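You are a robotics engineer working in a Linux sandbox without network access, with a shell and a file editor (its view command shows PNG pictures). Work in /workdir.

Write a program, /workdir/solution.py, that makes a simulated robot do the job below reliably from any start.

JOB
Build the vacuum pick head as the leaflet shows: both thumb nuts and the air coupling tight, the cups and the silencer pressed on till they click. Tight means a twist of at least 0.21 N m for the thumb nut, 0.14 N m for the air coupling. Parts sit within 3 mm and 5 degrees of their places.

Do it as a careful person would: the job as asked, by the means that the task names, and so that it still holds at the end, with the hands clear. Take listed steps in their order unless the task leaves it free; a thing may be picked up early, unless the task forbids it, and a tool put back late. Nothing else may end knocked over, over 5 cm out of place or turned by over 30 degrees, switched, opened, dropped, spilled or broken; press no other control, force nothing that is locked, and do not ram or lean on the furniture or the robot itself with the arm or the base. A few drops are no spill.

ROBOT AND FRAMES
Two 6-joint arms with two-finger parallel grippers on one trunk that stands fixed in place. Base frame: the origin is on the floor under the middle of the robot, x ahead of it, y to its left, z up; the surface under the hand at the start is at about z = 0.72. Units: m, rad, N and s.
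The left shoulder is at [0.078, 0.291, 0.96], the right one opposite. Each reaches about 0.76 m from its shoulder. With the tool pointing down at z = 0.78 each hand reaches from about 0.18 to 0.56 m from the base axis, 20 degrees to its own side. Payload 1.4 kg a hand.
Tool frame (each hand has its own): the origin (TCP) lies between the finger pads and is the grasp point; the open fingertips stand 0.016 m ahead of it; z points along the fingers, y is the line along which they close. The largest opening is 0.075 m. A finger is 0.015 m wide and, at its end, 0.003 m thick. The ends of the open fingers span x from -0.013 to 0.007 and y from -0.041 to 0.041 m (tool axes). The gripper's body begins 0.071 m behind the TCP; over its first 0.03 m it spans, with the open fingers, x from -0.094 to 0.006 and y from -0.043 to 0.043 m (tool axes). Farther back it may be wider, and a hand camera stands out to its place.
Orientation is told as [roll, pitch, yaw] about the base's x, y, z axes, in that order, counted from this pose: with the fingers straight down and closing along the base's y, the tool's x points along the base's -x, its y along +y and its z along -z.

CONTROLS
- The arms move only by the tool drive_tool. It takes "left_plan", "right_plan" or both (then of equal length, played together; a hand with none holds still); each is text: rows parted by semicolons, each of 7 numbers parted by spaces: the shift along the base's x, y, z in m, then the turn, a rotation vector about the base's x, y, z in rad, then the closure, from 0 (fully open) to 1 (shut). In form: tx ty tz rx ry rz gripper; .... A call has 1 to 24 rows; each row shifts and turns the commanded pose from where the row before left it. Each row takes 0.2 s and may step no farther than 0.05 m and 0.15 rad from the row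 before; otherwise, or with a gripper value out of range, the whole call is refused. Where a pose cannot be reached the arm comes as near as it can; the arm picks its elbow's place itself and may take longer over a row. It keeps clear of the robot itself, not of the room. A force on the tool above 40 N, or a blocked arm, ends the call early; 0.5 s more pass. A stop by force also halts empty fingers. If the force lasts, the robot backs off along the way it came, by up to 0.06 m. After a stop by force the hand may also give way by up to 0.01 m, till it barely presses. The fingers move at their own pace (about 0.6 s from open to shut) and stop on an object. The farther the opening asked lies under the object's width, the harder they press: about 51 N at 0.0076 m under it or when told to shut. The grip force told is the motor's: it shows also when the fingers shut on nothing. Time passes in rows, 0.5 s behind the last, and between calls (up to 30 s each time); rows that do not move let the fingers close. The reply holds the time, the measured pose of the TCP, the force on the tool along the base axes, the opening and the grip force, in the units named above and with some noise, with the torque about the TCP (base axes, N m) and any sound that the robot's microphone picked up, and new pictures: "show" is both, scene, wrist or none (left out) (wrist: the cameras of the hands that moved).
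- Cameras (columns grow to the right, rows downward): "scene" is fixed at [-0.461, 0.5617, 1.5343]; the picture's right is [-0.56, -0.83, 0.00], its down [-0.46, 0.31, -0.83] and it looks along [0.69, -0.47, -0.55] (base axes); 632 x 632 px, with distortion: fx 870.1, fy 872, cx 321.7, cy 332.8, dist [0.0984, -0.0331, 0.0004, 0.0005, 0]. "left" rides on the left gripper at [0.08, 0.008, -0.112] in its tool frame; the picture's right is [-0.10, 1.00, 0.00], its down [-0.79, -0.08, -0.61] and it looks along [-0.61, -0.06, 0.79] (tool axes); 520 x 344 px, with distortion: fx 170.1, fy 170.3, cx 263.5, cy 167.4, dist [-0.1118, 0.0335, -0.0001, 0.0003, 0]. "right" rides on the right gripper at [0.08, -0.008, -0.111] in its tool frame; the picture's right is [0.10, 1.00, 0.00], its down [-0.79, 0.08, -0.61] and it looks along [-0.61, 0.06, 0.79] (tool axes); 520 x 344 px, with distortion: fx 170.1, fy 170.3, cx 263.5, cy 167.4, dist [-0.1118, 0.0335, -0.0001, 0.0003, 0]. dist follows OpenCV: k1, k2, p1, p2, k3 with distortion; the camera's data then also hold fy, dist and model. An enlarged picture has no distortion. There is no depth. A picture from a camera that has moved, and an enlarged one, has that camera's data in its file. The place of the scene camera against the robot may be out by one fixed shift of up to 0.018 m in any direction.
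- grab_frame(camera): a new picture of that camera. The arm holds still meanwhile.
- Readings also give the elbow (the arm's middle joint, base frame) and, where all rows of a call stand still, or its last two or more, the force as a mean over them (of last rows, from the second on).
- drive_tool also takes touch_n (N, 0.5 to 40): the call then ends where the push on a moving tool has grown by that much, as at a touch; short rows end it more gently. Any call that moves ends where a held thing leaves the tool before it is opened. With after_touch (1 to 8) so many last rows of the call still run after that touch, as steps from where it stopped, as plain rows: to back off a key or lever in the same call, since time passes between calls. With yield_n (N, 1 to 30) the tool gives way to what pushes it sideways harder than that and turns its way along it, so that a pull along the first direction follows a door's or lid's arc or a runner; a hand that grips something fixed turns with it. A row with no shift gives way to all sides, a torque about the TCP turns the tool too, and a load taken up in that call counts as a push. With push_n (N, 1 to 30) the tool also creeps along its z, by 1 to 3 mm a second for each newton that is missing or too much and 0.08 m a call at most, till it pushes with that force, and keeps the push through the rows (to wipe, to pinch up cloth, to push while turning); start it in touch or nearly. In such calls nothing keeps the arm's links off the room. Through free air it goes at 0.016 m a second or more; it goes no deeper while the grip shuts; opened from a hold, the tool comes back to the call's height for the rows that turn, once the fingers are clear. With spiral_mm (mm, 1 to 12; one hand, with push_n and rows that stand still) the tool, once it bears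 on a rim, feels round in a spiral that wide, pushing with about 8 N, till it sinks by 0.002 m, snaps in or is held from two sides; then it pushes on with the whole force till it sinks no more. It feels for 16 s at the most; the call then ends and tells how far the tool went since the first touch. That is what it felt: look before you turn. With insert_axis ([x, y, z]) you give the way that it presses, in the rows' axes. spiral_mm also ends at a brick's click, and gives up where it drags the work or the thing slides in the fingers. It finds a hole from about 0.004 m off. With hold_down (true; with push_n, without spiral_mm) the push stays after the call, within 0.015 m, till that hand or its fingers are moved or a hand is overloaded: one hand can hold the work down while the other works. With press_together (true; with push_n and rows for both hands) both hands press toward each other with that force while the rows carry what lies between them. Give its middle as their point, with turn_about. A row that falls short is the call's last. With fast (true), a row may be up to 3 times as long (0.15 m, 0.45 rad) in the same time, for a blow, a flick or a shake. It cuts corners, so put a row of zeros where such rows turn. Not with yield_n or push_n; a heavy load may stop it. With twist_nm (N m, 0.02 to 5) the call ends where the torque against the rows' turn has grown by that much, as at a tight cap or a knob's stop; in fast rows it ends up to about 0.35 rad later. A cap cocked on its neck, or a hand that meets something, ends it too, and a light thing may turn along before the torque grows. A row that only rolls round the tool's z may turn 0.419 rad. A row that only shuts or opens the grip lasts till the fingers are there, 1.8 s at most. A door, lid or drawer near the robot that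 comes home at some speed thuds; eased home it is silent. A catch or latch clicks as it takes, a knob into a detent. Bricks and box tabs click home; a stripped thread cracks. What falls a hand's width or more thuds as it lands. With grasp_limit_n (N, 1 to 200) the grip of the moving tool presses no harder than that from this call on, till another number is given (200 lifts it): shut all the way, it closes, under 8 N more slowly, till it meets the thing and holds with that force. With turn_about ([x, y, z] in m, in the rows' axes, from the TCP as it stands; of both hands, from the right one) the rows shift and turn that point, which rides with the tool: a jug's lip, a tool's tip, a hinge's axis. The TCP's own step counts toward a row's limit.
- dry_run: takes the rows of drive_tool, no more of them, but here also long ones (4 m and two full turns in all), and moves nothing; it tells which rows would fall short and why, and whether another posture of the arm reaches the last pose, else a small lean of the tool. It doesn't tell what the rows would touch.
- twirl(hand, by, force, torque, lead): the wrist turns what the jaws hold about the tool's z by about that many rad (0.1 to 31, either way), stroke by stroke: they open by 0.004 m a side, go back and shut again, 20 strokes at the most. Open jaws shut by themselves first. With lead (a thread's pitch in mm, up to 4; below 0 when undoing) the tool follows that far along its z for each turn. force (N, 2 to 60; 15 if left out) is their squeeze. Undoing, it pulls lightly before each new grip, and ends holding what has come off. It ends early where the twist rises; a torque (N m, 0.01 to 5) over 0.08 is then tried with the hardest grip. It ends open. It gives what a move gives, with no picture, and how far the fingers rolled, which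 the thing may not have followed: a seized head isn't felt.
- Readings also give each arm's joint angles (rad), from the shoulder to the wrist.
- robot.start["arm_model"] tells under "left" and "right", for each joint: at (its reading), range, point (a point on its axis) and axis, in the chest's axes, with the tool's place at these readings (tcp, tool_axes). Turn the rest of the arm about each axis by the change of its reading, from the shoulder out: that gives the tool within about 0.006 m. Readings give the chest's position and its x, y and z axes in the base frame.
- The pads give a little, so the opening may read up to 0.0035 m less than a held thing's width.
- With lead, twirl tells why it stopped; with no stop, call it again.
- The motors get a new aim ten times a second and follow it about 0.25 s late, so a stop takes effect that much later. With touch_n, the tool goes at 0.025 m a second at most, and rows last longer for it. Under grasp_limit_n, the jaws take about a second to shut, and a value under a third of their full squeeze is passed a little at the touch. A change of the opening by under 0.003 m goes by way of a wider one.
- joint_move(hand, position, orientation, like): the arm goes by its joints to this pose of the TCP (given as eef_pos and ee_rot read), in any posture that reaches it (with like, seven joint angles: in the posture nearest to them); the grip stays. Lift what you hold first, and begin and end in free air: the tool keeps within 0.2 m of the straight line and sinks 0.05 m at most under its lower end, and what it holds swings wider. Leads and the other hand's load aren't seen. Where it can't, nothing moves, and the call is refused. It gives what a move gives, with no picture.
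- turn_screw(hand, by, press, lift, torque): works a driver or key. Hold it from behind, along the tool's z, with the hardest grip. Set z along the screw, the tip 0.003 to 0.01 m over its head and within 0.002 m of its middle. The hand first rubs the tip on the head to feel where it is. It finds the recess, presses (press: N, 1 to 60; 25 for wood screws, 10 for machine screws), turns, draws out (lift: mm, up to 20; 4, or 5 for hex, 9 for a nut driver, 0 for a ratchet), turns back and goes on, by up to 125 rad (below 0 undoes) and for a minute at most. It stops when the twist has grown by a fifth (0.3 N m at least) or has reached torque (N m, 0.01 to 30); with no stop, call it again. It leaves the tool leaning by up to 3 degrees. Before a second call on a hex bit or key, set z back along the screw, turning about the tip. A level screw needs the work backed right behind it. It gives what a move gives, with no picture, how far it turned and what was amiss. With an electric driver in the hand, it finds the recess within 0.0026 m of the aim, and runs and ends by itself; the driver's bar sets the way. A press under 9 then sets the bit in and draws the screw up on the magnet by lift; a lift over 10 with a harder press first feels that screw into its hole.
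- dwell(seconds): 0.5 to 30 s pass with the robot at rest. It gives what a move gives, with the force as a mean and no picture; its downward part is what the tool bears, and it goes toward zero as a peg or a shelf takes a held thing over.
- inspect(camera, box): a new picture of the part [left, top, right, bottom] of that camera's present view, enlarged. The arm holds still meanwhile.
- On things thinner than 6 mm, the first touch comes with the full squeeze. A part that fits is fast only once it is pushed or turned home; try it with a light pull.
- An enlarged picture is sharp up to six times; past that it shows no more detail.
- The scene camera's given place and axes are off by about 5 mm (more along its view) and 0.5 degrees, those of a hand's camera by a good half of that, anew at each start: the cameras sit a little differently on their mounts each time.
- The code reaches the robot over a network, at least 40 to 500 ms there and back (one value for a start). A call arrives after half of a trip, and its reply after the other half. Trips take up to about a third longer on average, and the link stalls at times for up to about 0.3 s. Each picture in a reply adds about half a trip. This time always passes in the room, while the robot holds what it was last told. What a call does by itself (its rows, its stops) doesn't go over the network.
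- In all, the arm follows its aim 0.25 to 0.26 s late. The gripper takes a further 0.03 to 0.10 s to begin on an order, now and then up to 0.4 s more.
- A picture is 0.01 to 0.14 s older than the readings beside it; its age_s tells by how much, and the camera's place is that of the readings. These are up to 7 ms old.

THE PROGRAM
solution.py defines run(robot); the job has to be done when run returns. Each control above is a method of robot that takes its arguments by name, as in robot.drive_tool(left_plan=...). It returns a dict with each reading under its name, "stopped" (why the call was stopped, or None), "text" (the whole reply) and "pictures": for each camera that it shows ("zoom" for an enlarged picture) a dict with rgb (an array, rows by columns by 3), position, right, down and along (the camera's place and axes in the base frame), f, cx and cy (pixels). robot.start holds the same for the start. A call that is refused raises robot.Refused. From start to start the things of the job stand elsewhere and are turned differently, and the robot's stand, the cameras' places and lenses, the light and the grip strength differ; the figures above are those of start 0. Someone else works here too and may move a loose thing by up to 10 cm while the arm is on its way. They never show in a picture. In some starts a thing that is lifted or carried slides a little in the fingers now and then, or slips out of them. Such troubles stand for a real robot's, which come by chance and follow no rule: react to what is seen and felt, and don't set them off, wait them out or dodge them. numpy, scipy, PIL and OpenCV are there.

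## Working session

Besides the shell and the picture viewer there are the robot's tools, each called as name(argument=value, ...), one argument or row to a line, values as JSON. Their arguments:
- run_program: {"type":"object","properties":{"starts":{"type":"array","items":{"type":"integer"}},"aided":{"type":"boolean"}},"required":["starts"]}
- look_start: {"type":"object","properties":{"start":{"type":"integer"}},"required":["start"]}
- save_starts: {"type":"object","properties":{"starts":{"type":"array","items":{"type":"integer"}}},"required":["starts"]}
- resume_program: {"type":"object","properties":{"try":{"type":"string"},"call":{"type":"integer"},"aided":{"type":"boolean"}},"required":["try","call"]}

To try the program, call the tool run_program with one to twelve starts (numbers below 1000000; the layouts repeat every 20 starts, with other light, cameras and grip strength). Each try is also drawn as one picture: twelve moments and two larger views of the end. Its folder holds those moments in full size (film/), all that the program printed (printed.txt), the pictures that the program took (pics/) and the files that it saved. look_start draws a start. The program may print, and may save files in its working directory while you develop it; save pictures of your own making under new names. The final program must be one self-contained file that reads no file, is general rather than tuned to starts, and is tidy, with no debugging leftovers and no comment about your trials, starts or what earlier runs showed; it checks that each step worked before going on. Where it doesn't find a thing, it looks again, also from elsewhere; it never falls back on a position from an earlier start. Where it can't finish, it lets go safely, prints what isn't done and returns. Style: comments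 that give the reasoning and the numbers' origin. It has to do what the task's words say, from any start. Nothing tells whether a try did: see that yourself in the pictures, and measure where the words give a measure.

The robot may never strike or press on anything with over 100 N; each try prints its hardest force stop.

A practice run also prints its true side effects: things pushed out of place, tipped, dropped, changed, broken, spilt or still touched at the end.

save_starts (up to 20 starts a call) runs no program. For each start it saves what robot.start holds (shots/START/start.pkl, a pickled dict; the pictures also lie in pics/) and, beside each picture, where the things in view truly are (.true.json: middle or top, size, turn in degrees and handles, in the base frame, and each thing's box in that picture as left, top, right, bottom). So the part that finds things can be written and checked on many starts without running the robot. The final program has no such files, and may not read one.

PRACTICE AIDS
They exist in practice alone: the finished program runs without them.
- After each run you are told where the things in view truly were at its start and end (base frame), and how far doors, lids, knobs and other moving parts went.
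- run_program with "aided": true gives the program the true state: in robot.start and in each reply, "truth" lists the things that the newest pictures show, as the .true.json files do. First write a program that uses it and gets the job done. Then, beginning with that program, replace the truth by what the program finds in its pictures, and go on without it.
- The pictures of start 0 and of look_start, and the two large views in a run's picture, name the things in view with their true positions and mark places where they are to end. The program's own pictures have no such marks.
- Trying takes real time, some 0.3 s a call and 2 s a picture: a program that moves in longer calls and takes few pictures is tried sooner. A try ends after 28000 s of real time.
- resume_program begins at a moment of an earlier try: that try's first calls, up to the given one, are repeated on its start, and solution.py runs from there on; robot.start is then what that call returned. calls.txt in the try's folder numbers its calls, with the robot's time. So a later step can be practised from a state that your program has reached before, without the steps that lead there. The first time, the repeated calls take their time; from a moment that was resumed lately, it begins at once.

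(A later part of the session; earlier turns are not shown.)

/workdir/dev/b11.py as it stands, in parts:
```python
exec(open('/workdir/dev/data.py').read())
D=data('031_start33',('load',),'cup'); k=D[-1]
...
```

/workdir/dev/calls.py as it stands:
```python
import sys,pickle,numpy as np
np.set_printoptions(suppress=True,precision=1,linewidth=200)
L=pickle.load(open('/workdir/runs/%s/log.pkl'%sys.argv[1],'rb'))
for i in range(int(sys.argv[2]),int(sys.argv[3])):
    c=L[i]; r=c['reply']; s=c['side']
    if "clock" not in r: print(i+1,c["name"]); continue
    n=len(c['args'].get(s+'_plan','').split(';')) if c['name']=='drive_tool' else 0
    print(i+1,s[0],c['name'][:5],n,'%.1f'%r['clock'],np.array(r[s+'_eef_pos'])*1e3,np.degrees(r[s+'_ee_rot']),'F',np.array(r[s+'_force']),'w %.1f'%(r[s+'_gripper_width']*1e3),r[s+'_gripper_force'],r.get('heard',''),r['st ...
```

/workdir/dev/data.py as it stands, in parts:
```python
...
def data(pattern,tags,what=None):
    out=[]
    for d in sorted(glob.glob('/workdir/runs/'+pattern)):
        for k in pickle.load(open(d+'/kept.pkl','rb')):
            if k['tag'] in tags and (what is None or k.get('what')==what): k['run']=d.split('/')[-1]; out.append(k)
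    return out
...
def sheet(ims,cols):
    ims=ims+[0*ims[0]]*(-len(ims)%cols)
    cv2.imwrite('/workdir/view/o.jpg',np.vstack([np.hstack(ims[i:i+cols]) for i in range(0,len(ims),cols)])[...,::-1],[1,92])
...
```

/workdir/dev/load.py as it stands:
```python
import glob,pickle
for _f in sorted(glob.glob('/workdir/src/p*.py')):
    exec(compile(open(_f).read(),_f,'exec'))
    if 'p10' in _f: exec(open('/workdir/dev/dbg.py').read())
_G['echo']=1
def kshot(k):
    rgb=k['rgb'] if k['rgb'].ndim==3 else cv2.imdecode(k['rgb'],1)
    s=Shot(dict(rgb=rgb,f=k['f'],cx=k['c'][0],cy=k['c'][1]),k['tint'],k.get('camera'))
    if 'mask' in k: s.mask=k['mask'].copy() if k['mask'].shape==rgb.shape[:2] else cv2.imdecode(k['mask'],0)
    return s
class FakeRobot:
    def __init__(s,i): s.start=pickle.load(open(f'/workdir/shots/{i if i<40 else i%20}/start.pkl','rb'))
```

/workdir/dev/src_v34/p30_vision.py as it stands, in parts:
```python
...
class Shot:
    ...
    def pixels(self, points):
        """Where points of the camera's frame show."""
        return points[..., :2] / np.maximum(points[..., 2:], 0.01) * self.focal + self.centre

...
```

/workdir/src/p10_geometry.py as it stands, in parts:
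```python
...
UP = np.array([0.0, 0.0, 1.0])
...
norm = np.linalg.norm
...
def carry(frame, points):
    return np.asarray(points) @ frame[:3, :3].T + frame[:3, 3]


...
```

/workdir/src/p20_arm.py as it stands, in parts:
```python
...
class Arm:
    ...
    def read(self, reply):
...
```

```bash
cd /workdir && sed -n '/plan the nut/,$p' runs/035_start35/trace.txt | grep -v " man \| grip \|upended\|keeper \[" | cut -c1-210 | head -70; echo; grep -h -A2 " rim " runs/035_start{39,28,36}/trace.txt | grep -v " man " | cut -c1-200 | head -50
```

```text
[530 720s] plan the nut at -126 mm along the manifold right 2.23 [ 0.536 -0.298  0.741] [0. 0. 1.] 0.27 lean 32.00 14.00 9.50 roll 0.00
[533 726s] part 86/0.83 nut [-1.5  1.6 -0.3 -0.1  0.2 -0. ] 
[539 736s] lying 14/1.00 nut 0.96 [ 0.535 -0.296  0.739] [-0.  0. -1.] PIC
[539 736s] lying 11/0.92 nut 0.96 [ 0.535 -0.296  0.739] [-0.  0. -1.] PIC
[539 736s] plan the nut at -126 mm along the manifold right 2.23 [ 0.534 -0.348  0.741] [0. 0. 1.] -5.86 lean 32.00 14.00 9.50 roll 0.00
[542 745s] part 86/0.83 nut [-4.9  2.8 -0.1 -0.5  0.3  0. ] 
[548 754s] lying 13/1.00 nut 0.96 [ 0.53  -0.346  0.74 ] [-0. -0. -1.] PIC
[548 754s] lying 11/0.85 nut 0.96 [ 0.53  -0.346  0.74 ] [-0. -0. -1.] PIC
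[548 754s] plan the nut at -126 mm along the manifold right 21.43 [ 0.535 -0.296  0.739] [-0.  0. -1.] 10.49 lean 46.00 14.00 9.50 roll 0.00
[551 764s] part 24/1.00 nut [ 0.2 -0.1  1.5 -0.2  0.4 -0. ] PIC
[559 772s] load 24/0.86 nut [-0.04   0.065 -0.148  0.459  0.54   0.   ] 
[563 783s] load 24/0.89 nut [ 0.012  0.104  0.009 -0.02  -0.029 -0.   ] 
[567 787s] set down [-0.   1.3  3.5 -0.5  0.4  0.3]
[570 790s] plan the nut at -126 mm along the manifold left 20.76 [0.362 0.1   0.734] [ 0.894 -0.447  0.   ] 333.42 lean 0.00 14.00 9.50 roll 0.00
[575 802s] part 24/0.80 nut [ 0.6 -3.   1.7  3.2  6.4 14.8] PIC
[584 812s] load 19/0.79 nut [ 0.2  1.  -0.  -1.   0.8  0. ] 
[587 820s] load 19/0.79 nut [ 0.013  0.012  0.015 -0.122  0.112 -0.   ] 
[591 825s] set down [-0.576 -0.46   0.621  0.095  0.375 -0.011]
[594 828s] plan the nut at -126 mm along the manifold left 11.11 [0.358 0.298 0.734] [-0.5   -0.866  0.   ] 60.03 lean 46.00 14.00 9.50 roll 0.00
[598 838s] part 44/0.42 nut [-3.3  0.8  2.1  3.7 -2.2 12.1] PIC
[604 849s] lying 32/0.82 nut 0.92 [0.355 0.298 0.734] [0.713 0.701 0.009] PIC
[604 849s] lying 29/0.94 nut 0.92 [0.355 0.298 0.734] [0.713 0.701 0.009] PIC
[604 849s] plan the nut at -126 mm along the manifold left 20.83 [0.355 0.298 0.734] [0.713 0.701 0.009] 44.53 lean 0.00 14.00 9.50 roll 0.00
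[607 857s] part 21/0.70 nut [-0.483  0.225 -0.027  0.04  -0.042  0.029] PIC
[618 867s] load 25/0.96 nut [ 0.48   0.075 -0.308 -0.023  0.026  0.   ] 
[621 875s] load 25/0.96 nut [-0.059 -0.072  0.033  0.004  0.078  0.   ] 
[625 879s] set down [-1.4  0.7  0.1  0.2  0.4  0.3]
[628 882s] plan the nut at -126 mm along the manifold left 11.11 [0.358 0.302 0.734] [-0.505  0.863  0.   ] -59.68 lean 46.00 14.00 9.50 roll 0.00
[632 892s] part 87/0.84 nut [1.3 3.6 0.  1.3 0.8 0.2] PIC
[641 900s] load 71/0.89 nut [-0.9  0.1  0.2 -0.  -0.4 -0. ] 
[642 902s] DROP nut [0.37  0.284 0.85 ]
[643 903s] REPLY left None heard: thud
[644 905s] TROUBLE the nut has slipped out of the left hand [([0.408, 0.235, 0.746], 43.0, 90)]
[653 915s] seat 15/0.14 nut [ 0.013  0.008 -0.646 -0.117  0.072  0.   ] PIC
[696 975s] lying 97/0.93 nut 0.76 [ 0.469 -0.179  0.778] [ 1.  -0.1  0.2] PIC
[696 975s] lying 18/0.51 nut 0.76 [ 0.469 -0.179  0.778] [ 1.  -0.1  0.2] PIC
[696 975s] stock stem:0 keeper:0 nut:2 cup:6 coupling:1 silencer:1 least 0.57 lying [('nut', array([ 0.47, -0.18,  0.78]), array([ 0.98, -0.06,  0.18]))]
[696 975s] plan the nut at -126 mm along the manifold right 2.22 [ 0.53  -0.346  0.741] [0. 0. 1.] -5.66 lean 32.00 14.00 9.50 roll 0.00
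[699 984s] part 86/0.83 nut [-1.   0.3  0.  -0.5  0.3 -0. ] 
[705 993s] lying 13/1.00 nut 1.00 [ 0.53  -0.347  0.739] [-0. -0. -1.] PIC
[705 993s] lying 14/1.00 nut 1.00 [ 0.53  -0.347  0.739] [-0. -0. -1.] PIC
[705 993s] plan the nut at -126 mm along the manifold right 20.96 [ 0.469 -0.179  0.778] [ 1.  -0.1  0.2] 356.57 lean 0.00 14.00 9.50 roll 0.00
[708 1002s] part 21/0.62 nut [-0.6 -1.3 -1.7  0.  -0.  -0. ] PIC
[713 1007s] TROUBLE the nut has slipped out of the right hand [([0.408, 0.235, 0.746], 43.0, 90)]
[724 1024s] seat 16/0.15 nut [ 0.1 -0.1 -1.4  0.2  0.2 -0. ] PIC
[768 1085s] lying 31/1.00 nut 1.00 [0.409 0.236 0.746] [ 0.676 -0.737 -0.007] PIC
[768 1085s] lying 38/1.00 nut 1.00 [0.409 0.236 0.746] [ 0.676 -0.737 -0.007] PIC
[768 1085s] stock stem:0 keeper:0 nut:2 cup:6 coupling:1 silencer:1 least 0.63 lying [('nut', array([0.41, 0.24, 0.75]), array([ 0.68, -0.74, -0.01]))]
[768 1085s] plan the nut at -126 mm along the manifold right 2.23 [ 0.532 -0.348  0.741] [0. 0. 1.] -5.88 lean 32.00 14.00 9.50 roll 0.00
[772 1097s] part 89/0.86 nut [-2.8  3.  -0.4 -0.2  0.2 -0. ] 
[778 1106s] lying 13/0.93 nut 0.96 [ 0.53  -0.346  0.74 ] [-0.  0. -1.] PIC
[778 1106s] lying 13/1.00 nut 0.96 [ 0.53  -0.346  0.74 ] [-0.  0. -1.] PIC
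[778 1106s] plan the nut at -126 mm along the manifold right 21.48 [ 0.53  -0.346  0.74 ] [-0.  0. -1.] -25.64 lean 46.00 14.00 9.50 roll 0.00
[781 1115s] part 19/0.86 nut [ 0.3  0.6  1.3 -0.2  0.3 -0. ] PIC
[789 1123s] load 29/1.00 nut [-0.1 -0.  -0.4  0.3  1.   0. ] 
[793 1134s] load 28/0.97 nut [-0.014 -0.005  0.003 -0.09  -0.093  0.   ] 
[797 1138s] set down [ 1.2  0.8  3.  -0.  -0.2 -0.2]
[800 1141s] plan the nut at -126 mm along the manifold left 20.76 [0.363 0.1   0.734] [ 0.891 -0.455  0.   ] 332.96 lean 0.00 14.00 9.50 roll 0.00
[805 1153s] part 28/0.88 nut [-6.  -0.3 -1.  -0.8 -1.7 -0.3] PIC
[813 1161s] load 25/0.96 nut [-0.152 -0.025  0.064  0.02  -0.336 -0.   ] 
[817 1170s] load 27/1.00 nut [-0.008  0.004 -0.014 -0.06  -0.077  0.   ] 
[821 1175s] set down [-1.2 -1.5  0.   0.1  0.5  0.5]
[824 1178s] plan the nut at -126 mm along the manifold left 11.11 [0.358 0.3   0.734] [-0.509  0.861  0.   ] -59.43 lean 46.00 14.00 9.50 roll 0.00
[828 1187s] part 15/0.14 nut [-1.9 19.9 -0.2 29.2 17.7 35.9] PIC
[834 1196s] lying 31/1.00 nut 0.86 [0.333 0.294 0.735] [ 0.504 -0.864 -0.008] PIC
[834 1196s] lying 74/0.71 nut 0.86 [0.333 0.294 0.735] [ 0.504 -0.864 -0.008] PIC
[834 1196s] plan the nut at -126 mm along the manifold left 20.85 [0.333 0.294 0.735] [ 0.504 -0.864 -0.008] 300.27 lean 0.00 14.00 9.50 roll 0.00
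[837 1206s] part 23/0.77 nut [ 0.5 -0.7  1.   0.   0.   0. ] PIC
[845 1214s] load 27/1.00 nut [ 0.291  0.12  -0.182  0.181  0.128  0.002] 
[849 1224s] load 26/0.96 nut [-0.014 -0.006 -0.006 -0.065 -0.035 -0.   ] 

[570 828s] rim [-1.9  1.6 -2.9 -0.2  0.6  0.1]
[578 836s] not in (0.0 0.0 0.0|0.0) (-1.6 0.3 0.8|0.1) (-1.6 0.5 0.3|0.0) (-1.8 0.5 -0.0|0.1) (-1.6 0.5 -0.6|0.1) (-1.5 0.4 -0.4|0.1)
[586 843s] not in (0.2 0.0 0.0|0.0) (-1.7 0.3 0.9|-0.0) (-1.2 0.8 1.2|0.0) (-1.1 0.5 0.1|-0.0) (-1.1 0.4 0.0|-0.1) (-1.1 0.6 0.0|-0.1)
--
[674 934s] rim [ 1.3  3.9  1.1  0.1 -0.1  0.3]
[681 941s] in 0 (0.0 0.0 0.0|0.0) (0.3 1.2 0.8|0.1) (0.2 1.3 -0.4|0.0) (-0.1 1.3 -0.2|0.1) (-0.5 0.8 -0.3|-0.0) (-2.2 -1.0 -3.8|-0.2)
--
[1299 1872s] rim [ 3.6 -4.6 -0.1 -0.2  0.2 -0.4]
[1303 1876s] in 0 (0.0 0.0 0.0|0.0) (-0.1 0.2 0.5|-0.1) (0.3 -0.1 -0.6|-0.2) (0.1 -0.5 -2.3|-0.2)
--
[374 546s] rim [-3.1  4.4 -0.7  0.1 -0.2  0.4]
[381 556s] in 0 (0.0 0.0 0.0|0.0) (-0.4 1.1 0.4|0.1) (-0.3 1.0 -0.2|-0.0) (-1.3 0.1 -1.0|0.0) (-2.3 -0.5 -3.8|0.2)
--
[622 1159s] rim [-2.1  4.4 -0.6  0.2 -0.2  0.2]
[626 1166s] in 0 (0.0 0.0 0.0|0.0) (-0.0 1.1 -0.8|0.2) (-0.3 0.7 -1.4|0.2) (-1.5 0.0 -4.2|0.2)
--
[1262 2370s] rim [ 4.5 -4.1 -0.5 -0.2  0.5  0. ]
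[1268 2378s] in 0 (0.0 0.0 0.0|0.0) (0.3 1.8 1.3|-0.0) (0.9 0.1 0.2|0.0) (-0.5 -1.2 -2.2|-0.1)
```

```bash
cd /workdir && grep -v " man \| grip \|upended\|keeper \[" runs/035_start35/trace.txt | tail -38 | cut -c1-190; python3 dev/calls.py 035_start39 564 580
```

```text
[886 1281s] rim [ 0.6  2.4 -5.2  1.3 -1.4  0.1]
[892 1287s] not in (0.0 0.0 0.0|0.0) (-0.1 1.2 1.0|-0.8) (-0.3 -0.8 2.4|-0.4) (0.6 0.5 2.1|-0.2) (0.7 0.4 1.7|0.1) (0.4 0.4 1.6|0.1)
[897 1293s] not in (-1.0 0.3 0.0|0.0) (-1.7 -0.7 4.2|0.2) (0.7 -0.2 3.4|0.3) (-0.4 0.1 2.2|0.1) (0.3 -0.2 2.5|0.0) (-0.6 0.1 2.0|0.0)
[902 1299s] not in (-1.0 1.3 0.0|0.0) (-1.0 0.0 3.8|0.2) (-0.8 1.4 2.3|0.3) (-0.6 1.3 1.9|-0.1) (0.3 1.0 1.5|-0.1) (0.4 0.9 1.3|-0.0)
[910 1307s] not in (0.2 -1.5 0.0|0.0) (0.9 -0.1 2.5|0.1) (0.6 -0.2 2.0|0.1) (0.8 -0.5 0.6|-0.0) (0.7 -0.4 -0.3|0.2) (0.6 -0.5 -0.3|0.2)
[915 1313s] not in (-1.5 -0.8 0.0|0.0) (-0.3 -0.3 0.6|0.2) (-0.1 -0.4 -0.1|0.0) (0.1 -0.4 0.1|-0.0) (-0.5 -0.2 -0.6|-0.1) (-0.8 -0.4 -0.4|0.0)
[921 1320s] not in (-0.2 -2.0 0.0|0.0) (-0.3 -1.0 1.7|-0.1) (-0.3 -1.0 1.0|-0.1) (0.1 -1.1 0.6|0.0) (-0.2 -0.5 -0.6|-0.0) (0.3 -0.7 -0.2|-0.0)
[929 1328s] not in (-2.0 0.0 0.0|0.0) (-2.1 -1.3 3.0|-0.0) (-1.6 -1.5 2.8|-0.0) (-1.8 -1.1 1.9|-0.2) (-0.8 -0.1 0.8|-0.0) (-1.1 -0.1 0.8|-0.0)
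[937 1337s] not in (2.0 0.5 0.0|0.0) (0.4 -0.7 3.4|-0.1) (0.8 -0.2 2.6|-0.1) (1.5 1.0 2.1|-0.2) (1.7 0.9 1.7|-0.5) (1.8 0.4 2.4|-0.2)
[945 1345s] not in (1.0 -2.0 0.0|0.0) (0.8 -0.1 2.9|0.1) (1.0 -0.3 2.3|0.1) (0.9 -1.0 2.2|0.2) (0.9 -1.0 1.9|0.2) (0.8 -1.1 2.1|-0.0)
[953 1354s] not in (-2.0 0.8 0.0|0.0) (-1.6 -0.8 2.0|-0.0) (-0.7 -1.0 1.3|-0.1) (-0.2 0.2 0.7|-0.2) (-0.9 0.8 -0.1|-0.1) (-1.0 0.7 0.0|0.0)
[961 1362s] not in (0.5 2.3 0.0|0.0) (-0.0 1.3 2.2|-0.2) (0.7 1.4 1.5|-0.2) (-0.3 2.1 1.0|-0.6) (0.5 2.0 0.2|0.1) (0.1 2.3 0.2|-0.0)
[969 1371s] not in (-2.2 0.5 0.0|0.0) (-1.4 1.0 3.1|0.1) (-1.0 1.0 1.1|-0.0) (-0.9 1.2 1.0|-0.1) (-2.1 0.9 -0.4|0.3) (-2.3 0.5 -0.3|0.2)
[969 1371s] TROUBLE the nut does not go in [([0.407, 0.235, 0.746], 43.0, 90)]
[978 1386s] load 80/1.00 nut [ 0.081 -0.035  0.323 -0.021  0.568  0.   ] 
[984 1392s] rim [-0.3  1.2 -4.4  0.5 -0.6  0.5]
[990 1398s] not in (0.0 0.0 0.0|0.0) (-0.0 1.0 0.4|-0.2) (0.5 1.0 0.3|-0.4) (0.7 0.9 -0.1|-0.2) (-0.2 0.7 -0.5|0.3) (-0.7 0.7 -0.7|0.2)
[998 1406s] not in (0.0 -0.8 0.0|0.0) (-0.2 0.6 0.6|-0.2) (-0.1 0.5 -0.1|-0.3) (0.3 0.4 0.0|-0.2) (0.2 0.4 -0.6|0.0) (0.4 0.2 -0.3|0.3)
[1006 1414s] not in (-0.2 -1.3 0.0|0.0) (-0.5 0.3 0.8|0.0) (0.8 0.0 1.0|0.1) (0.1 0.2 0.4|0.3) (0.3 0.2 -0.5|0.3) (-0.1 -0.1 -0.5|-0.0)
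[1011 1420s] not in (-0.5 -1.3 0.0|0.0) (-0.6 -0.1 0.7|0.1) (-0.0 -0.2 0.4|0.2) (-0.7 -0.1 -0.0|0.1) (0.1 -0.3 -0.4|0.1) (-0.8 -0.2 -0.3|0.2)
[1019 1428s] not in (0.5 -1.5 0.0|0.0) (-0.5 -0.2 0.8|-0.1) (0.4 -0.4 0.2|0.0) (0.3 -0.4 0.2|0.1) (-0.0 -0.3 -0.0|0.1) (0.6 -0.6 -0.2|0.0)
[1027 1437s] not in (-0.5 -1.8 0.0|0.0) (-0.2 -0.5 1.3|0.3) (0.2 -0.6 0.9|0.3) (0.5 -0.6 0.7|0.4) (-0.1 -0.4 0.3|0.2) (0.3 -0.6 0.6|0.3)
[1035 1445s] not in (-1.2 -1.5 0.0|0.0) (-0.0 -0.5 1.7|0.5) (-0.2 -0.4 0.9|0.2) (0.4 -0.6 0.8|0.3) (-0.0 -0.7 0.5|0.5) (-1.3 -0.8 0.3|0.4)
[1043 1453s] not in (-1.5 1.3 0.0|0.0) (-0.9 -0.6 1.2|-0.0) (-0.8 -0.6 0.7|-0.0) (-1.4 -0.1 0.5|0.0) (-1.2 0.7 0.4|0.1) (-1.5 1.1 0.4|0.2)
[1051 1461s] not in (2.0 0.0 0.0|0.0) (-0.1 0.4 1.1|-0.5) (-0.3 0.4 0.9|-0.5) (0.3 0.3 0.6|-0.6) (2.2 0.1 0.7|-0.5) (2.2 -0.0 0.7|0.1)
[1059 1470s] not in (0.2 -2.0 0.0|0.0) (1.3 -0.1 1.9|0.0) (2.0 -0.2 1.5|0.5) (1.7 -0.2 1.2|0.5) (1.3 -0.5 0.8|0.4) (0.2 -0.6 0.4|0.3)
[1067 1478s] not in (0.0 -2.3 0.0|0.0) (0.3 -0.7 1.8|0.4) (0.3 -0.8 0.9|0.1) (0.7 -0.8 0.8|-0.3) (1.5 -0.9 1.0|0.3) (1.3 -1.1 0.8|0.7)
[1075 1487s] not in (0.0 2.3 0.0|0.0) (0.3 -0.4 2.0|-0.2) (0.1 -0.5 1.2|-0.2) (0.1 0.1 0.7|-0.0) (0.2 2.2 0.6|0.3) (0.2 2.2 0.7|0.2)
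[1075 1487s] TROUBLE the nut does not go in [([0.407, 0.235, 0.746], 43.0, 90)]
[1075 1487s] GIVEN UP the nut at -126 mm along the manifold
[1078 1493s] REPLY left stopped in row 15 (left hand): the force on the tool passed its limit at 40 N (the readings are from after the stop); the commanded pose is now the measured one stops
[1079 1494s] REPLY left None stops so far: 1, the hardest at 40 N
[1080 1495s] REPLY left None stops so far: 1, the hardest at 40 N
[1081 1497s] REPLY left None left hand out of reach, approached as far as the arm can: row 2 (row 2: joint 4 at its end (1 is at the shoulder); short by 0.025 m and 0.035 rad) | stops so far
[1082 1498s] REPLY left None stops so far: 1, the hardest at 40 N
[1083 1498s] load 81/1.00 nut [-1.5  0.   0.2 -0.2 -4.6 -0. ] 
[1084 1500s] REPLY left None left hand out of reach, approached as far as the arm can: row 8 (row 8: joint 4 at its end (1 is at the shoulder); short by 0.003 m and 0.017 rad) | stops so far
[1084 1500s] cpu 183.77
565 inspect
566 l drive 2 823.9 [547.  184.2 814. ] [  0.1 -10.9 -12.1] F [-1.6  0.4  1. ] w 26.1 55.6  
567 l drive 2 824.9 [548.6 185.2 806.9] [  0.3 -10.7 -11.7] F [10.4 -3.6 -1.3] w 26.1 56.1  
568 l drive 1 825.7 [546.9 187.7 802.7] [  0.1 -10.3 -11.6] F [ 0.5 -1.9 -0.9] w 26.1 55.9  
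569 l drive 3 826.9 [547.3 187.6 801.8] [ -0.1 -10.5 -11.7] F [ 1.9 -2.3  2.2] w 26.1 56.0  
570 l drive 3 828.0 [545.9 185.6 799. ] [ -0.2 -10.2 -11.8] F [ 0.4 -0.4  0.8] w 26.1 55.9  
571 l drive 3 829.2 [546.1 184.3 799.9] [ -0.1 -10.4 -11.9] F [ 3.8 -1.2 -0.6] w 26.1 55.9  
572 l drive 1 830.0 [545.9 183.9 799.6] [  0.  -10.4 -11.9] F [ 1.9 -0.2  0.1] w 26.1 55.9  
573 l drive 1 830.8 [545.8 183.9 799.5] [  0.  -10.4 -11.9] F [-3.7  0.9 -0.8] w 26.1 56.1  
574 l drive 1 831.6 [546.  183.8 799.8] [  0.  -10.4 -11.9] F [ 3.8 -0.9  0. ] w 26.1 55.5  
575 l drive 3 832.8 [546.  184.2 799.3] [  0.  -10.4 -11.9] F [-0.4  0.7  0.1] w 26.1 56.0  
576 l drive 2 833.8 [545.9 184.  799. ] [  0.1 -10.1 -11.9] F [-4.1  1.4  1.3] w 26.1 56.2  
577 l drive 2 834.8 [546.2 184.  798.4] [  0.1  -9.8 -11.9] F [-6.4  1.6  2.4] w 26.1 55.9  
578 l drive 1 835.6 [546.4 183.9 798.6] [  0.1  -9.4 -11.9] F [ 3.  -1.3  2.7] w 26.1 56.2  
579 l drive 4 837.0 [546.  184.  799.5] [  0.2 -10.2 -11.9] F [-0.6  0.  -0.7] w 26.1 56.4  
580 l drive 1 837.7 [546.2 183.9 800.2] [  0.1 -10.5 -11.9] F [13.1 -2.5 -1. ] w 26.1 55.9  
```

```bash
cd /workdir && cat > /tmp/t.py <<'E'
exec(open('/workdir/dev/data.py').read())
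D=data('035_*',('lying',),'nut'); print(len(D))
ims=[]
for i,k in enumerate(D):
    s=kshot(k); c=s.pixels(carry(k['frame'],UP*.008)); sc=200/(s.focal*.05/norm(k['frame'][:3,3]))
    M=np.array([[sc,0,100-sc*c[0]],[0,sc,100-sc*c[1]]]); im=cv2.warpAffine(s.rgb,M,(200,200),flags=cv2.INTER_CUBIC)
    cv2.putText(im,'%d %s %d'%(i,k['run'][-2:],k['n']),(3,14),0,.45,(255,255,0),1); ims.append(im)
sheet(ims[:56],8)
E
python3 /tmp/t.py; grep -h -B3 " strokes " runs/034*/trace.txt | grep " in \|not in" | grep -v "^--" | cut -c1-150 | head -40
```

```text
82
[298 402s] in 0 (0.0 0.0 0.0|0.0) (-0.6 0.1 1.8|0.1) (0.5 1.5 -1.3|0.2) (-0.9 -0.4 -5.1|0.1)
[413 717s] in 0 (0.0 0.0 0.0|0.0) (0.4 -0.5 1.1|-0.0) (0.1 -0.3 -0.7|-0.1) (-0.3 0.2 -4.0|-0.2)
[685 1229s] in 0 (0.0 0.0 0.0|0.0) (1.1 -0.6 2.6|-0.1) (0.0 -0.3 -2.5|-0.1)
[308 416s] in 0 (0.0 0.0 0.0|0.0) (0.3 0.8 3.3|0.2) (-0.3 0.2 -1.0|0.2) (-1.8 -0.9 -5.8|0.2)
[414 734s] in 0 (0.0 0.0 0.0|0.0) (-0.3 -0.2 1.2|0.2) (-0.8 -0.3 -3.5|0.2)
[692 1252s] in 0 (0.0 0.0 0.0|0.0) (-0.4 0.0 1.4|-0.0) (0.8 -0.3 -1.6|0.1) (0.0 -0.7 -4.7|-0.1)
[307 417s] in 0 (0.0 0.0 0.0|0.0) (-0.8 -0.4 0.1|0.2) (-1.4 -0.4 -3.1|0.0)
[417 718s] in 0 (0.0 0.0 0.0|0.0) (-0.5 1.0 2.0|0.0) (-0.0 0.7 -0.8|0.1) (-0.9 0.1 -3.6|0.0)
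[304 405s] in 0 (0.0 0.0 0.0|0.0) (-0.9 0.3 2.0|0.3) (-0.1 0.2 -1.6|0.3) (-0.7 -1.3 -5.2|0.1)
[418 725s] in 0 (0.0 0.0 0.0|0.0) (1.0 -0.3 3.6|0.2) (-0.0 -0.6 -0.6|-0.2) (-0.2 -0.5 -0.9|-0.3) (-0.6 -0.4 -3.6|-0.2)
[705 1244s] in 0 (0.0 0.0 0.0|0.0) (-0.2 0.2 1.9|0.1) (-0.0 -0.2 -1.7|0.2) (-0.6 -0.4 -2.0|0.3) (-0.5 -0.2 -2.1|-0.1) (-0.4 0.0 -2.5|-0.2)
[426 544s] in 0 (0.0 0.0 0.0|0.0) (0.6 1.2 0.8|0.0) (0.7 1.3 0.9|0.0) (-0.0 0.7 0.2|-0.0) (-3.3 -0.2 -3.3|0.2)
[542 846s] in 0 (0.0 0.0 0.0|0.0) (0.2 0.6 2.3|-0.2) (-0.9 0.1 -3.3|-0.1)
[823 1332s] in 0 (0.0 0.0 0.0|0.0) (-0.3 -0.0 3.5|0.1) (-0.3 -0.7 -2.1|0.1) (1.0 -2.4 -4.0|-0.1)
[375 468s] in 0 (0.0 0.0 0.0|0.0) (-0.0 0.4 1.4|0.1) (0.1 0.4 -1.2|-0.1) (-0.7 0.6 -4.2|-0.0)
[475 740s] in 0 (0.0 0.0 0.0|0.0) (0.4 -0.1 2.8|-0.2) (0.3 -0.1 -0.6|-0.1) (-1.6 -0.7 -4.0|-0.1)
[797 1284s] in 0 (0.0 0.0 0.0|0.0) (-0.8 -0.4 0.9|0.0) (0.2 -1.0 -3.9|-0.2)
[301 382s] in 0 (0.0 0.0 0.0|0.0) (-0.3 0.9 3.2|0.2) (-0.6 0.4 -1.0|0.2) (-1.2 -0.7 -4.0|0.2)
[406 682s] in 0 (0.0 0.0 0.0|0.0) (-0.3 1.0 3.5|0.0) (-1.3 0.2 -3.1|0.2)
[711 1234s] in 0 (0.0 0.0 0.0|0.0) (-0.3 0.5 1.3|-0.1) (-0.2 0.3 -2.1|-0.1) (-0.3 0.2 -2.4|-0.0)
[327 388s] in 0 (0.0 0.0 0.0|0.0) (-1.3 0.0 -1.7|0.1) (-1.5 0.3 -3.4|0.1)
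[439 692s] not in (0.0 0.0 0.0|0.0) (0.6 0.8 1.4|-0.1) (0.7 1.0 0.6|-0.1) (0.9 0.9 0.7|-0.1) (0.5 0.7 0.5|-0.1) (0.6 0.3 0.5|-0.1)
[442 696s] in 1 (-0.5 -0.5 0.0|0.0) (-0.0 0.3 2.4|-0.1) (0.5 0.5 0.4|-0.1) (-1.9 -0.5 -3.4|-0.1)
[744 1185s] in 0 (0.0 0.0 0.0|0.0) (-0.8 0.1 2.2|0.0) (-0.4 -0.6 -2.3|-0.0)
```

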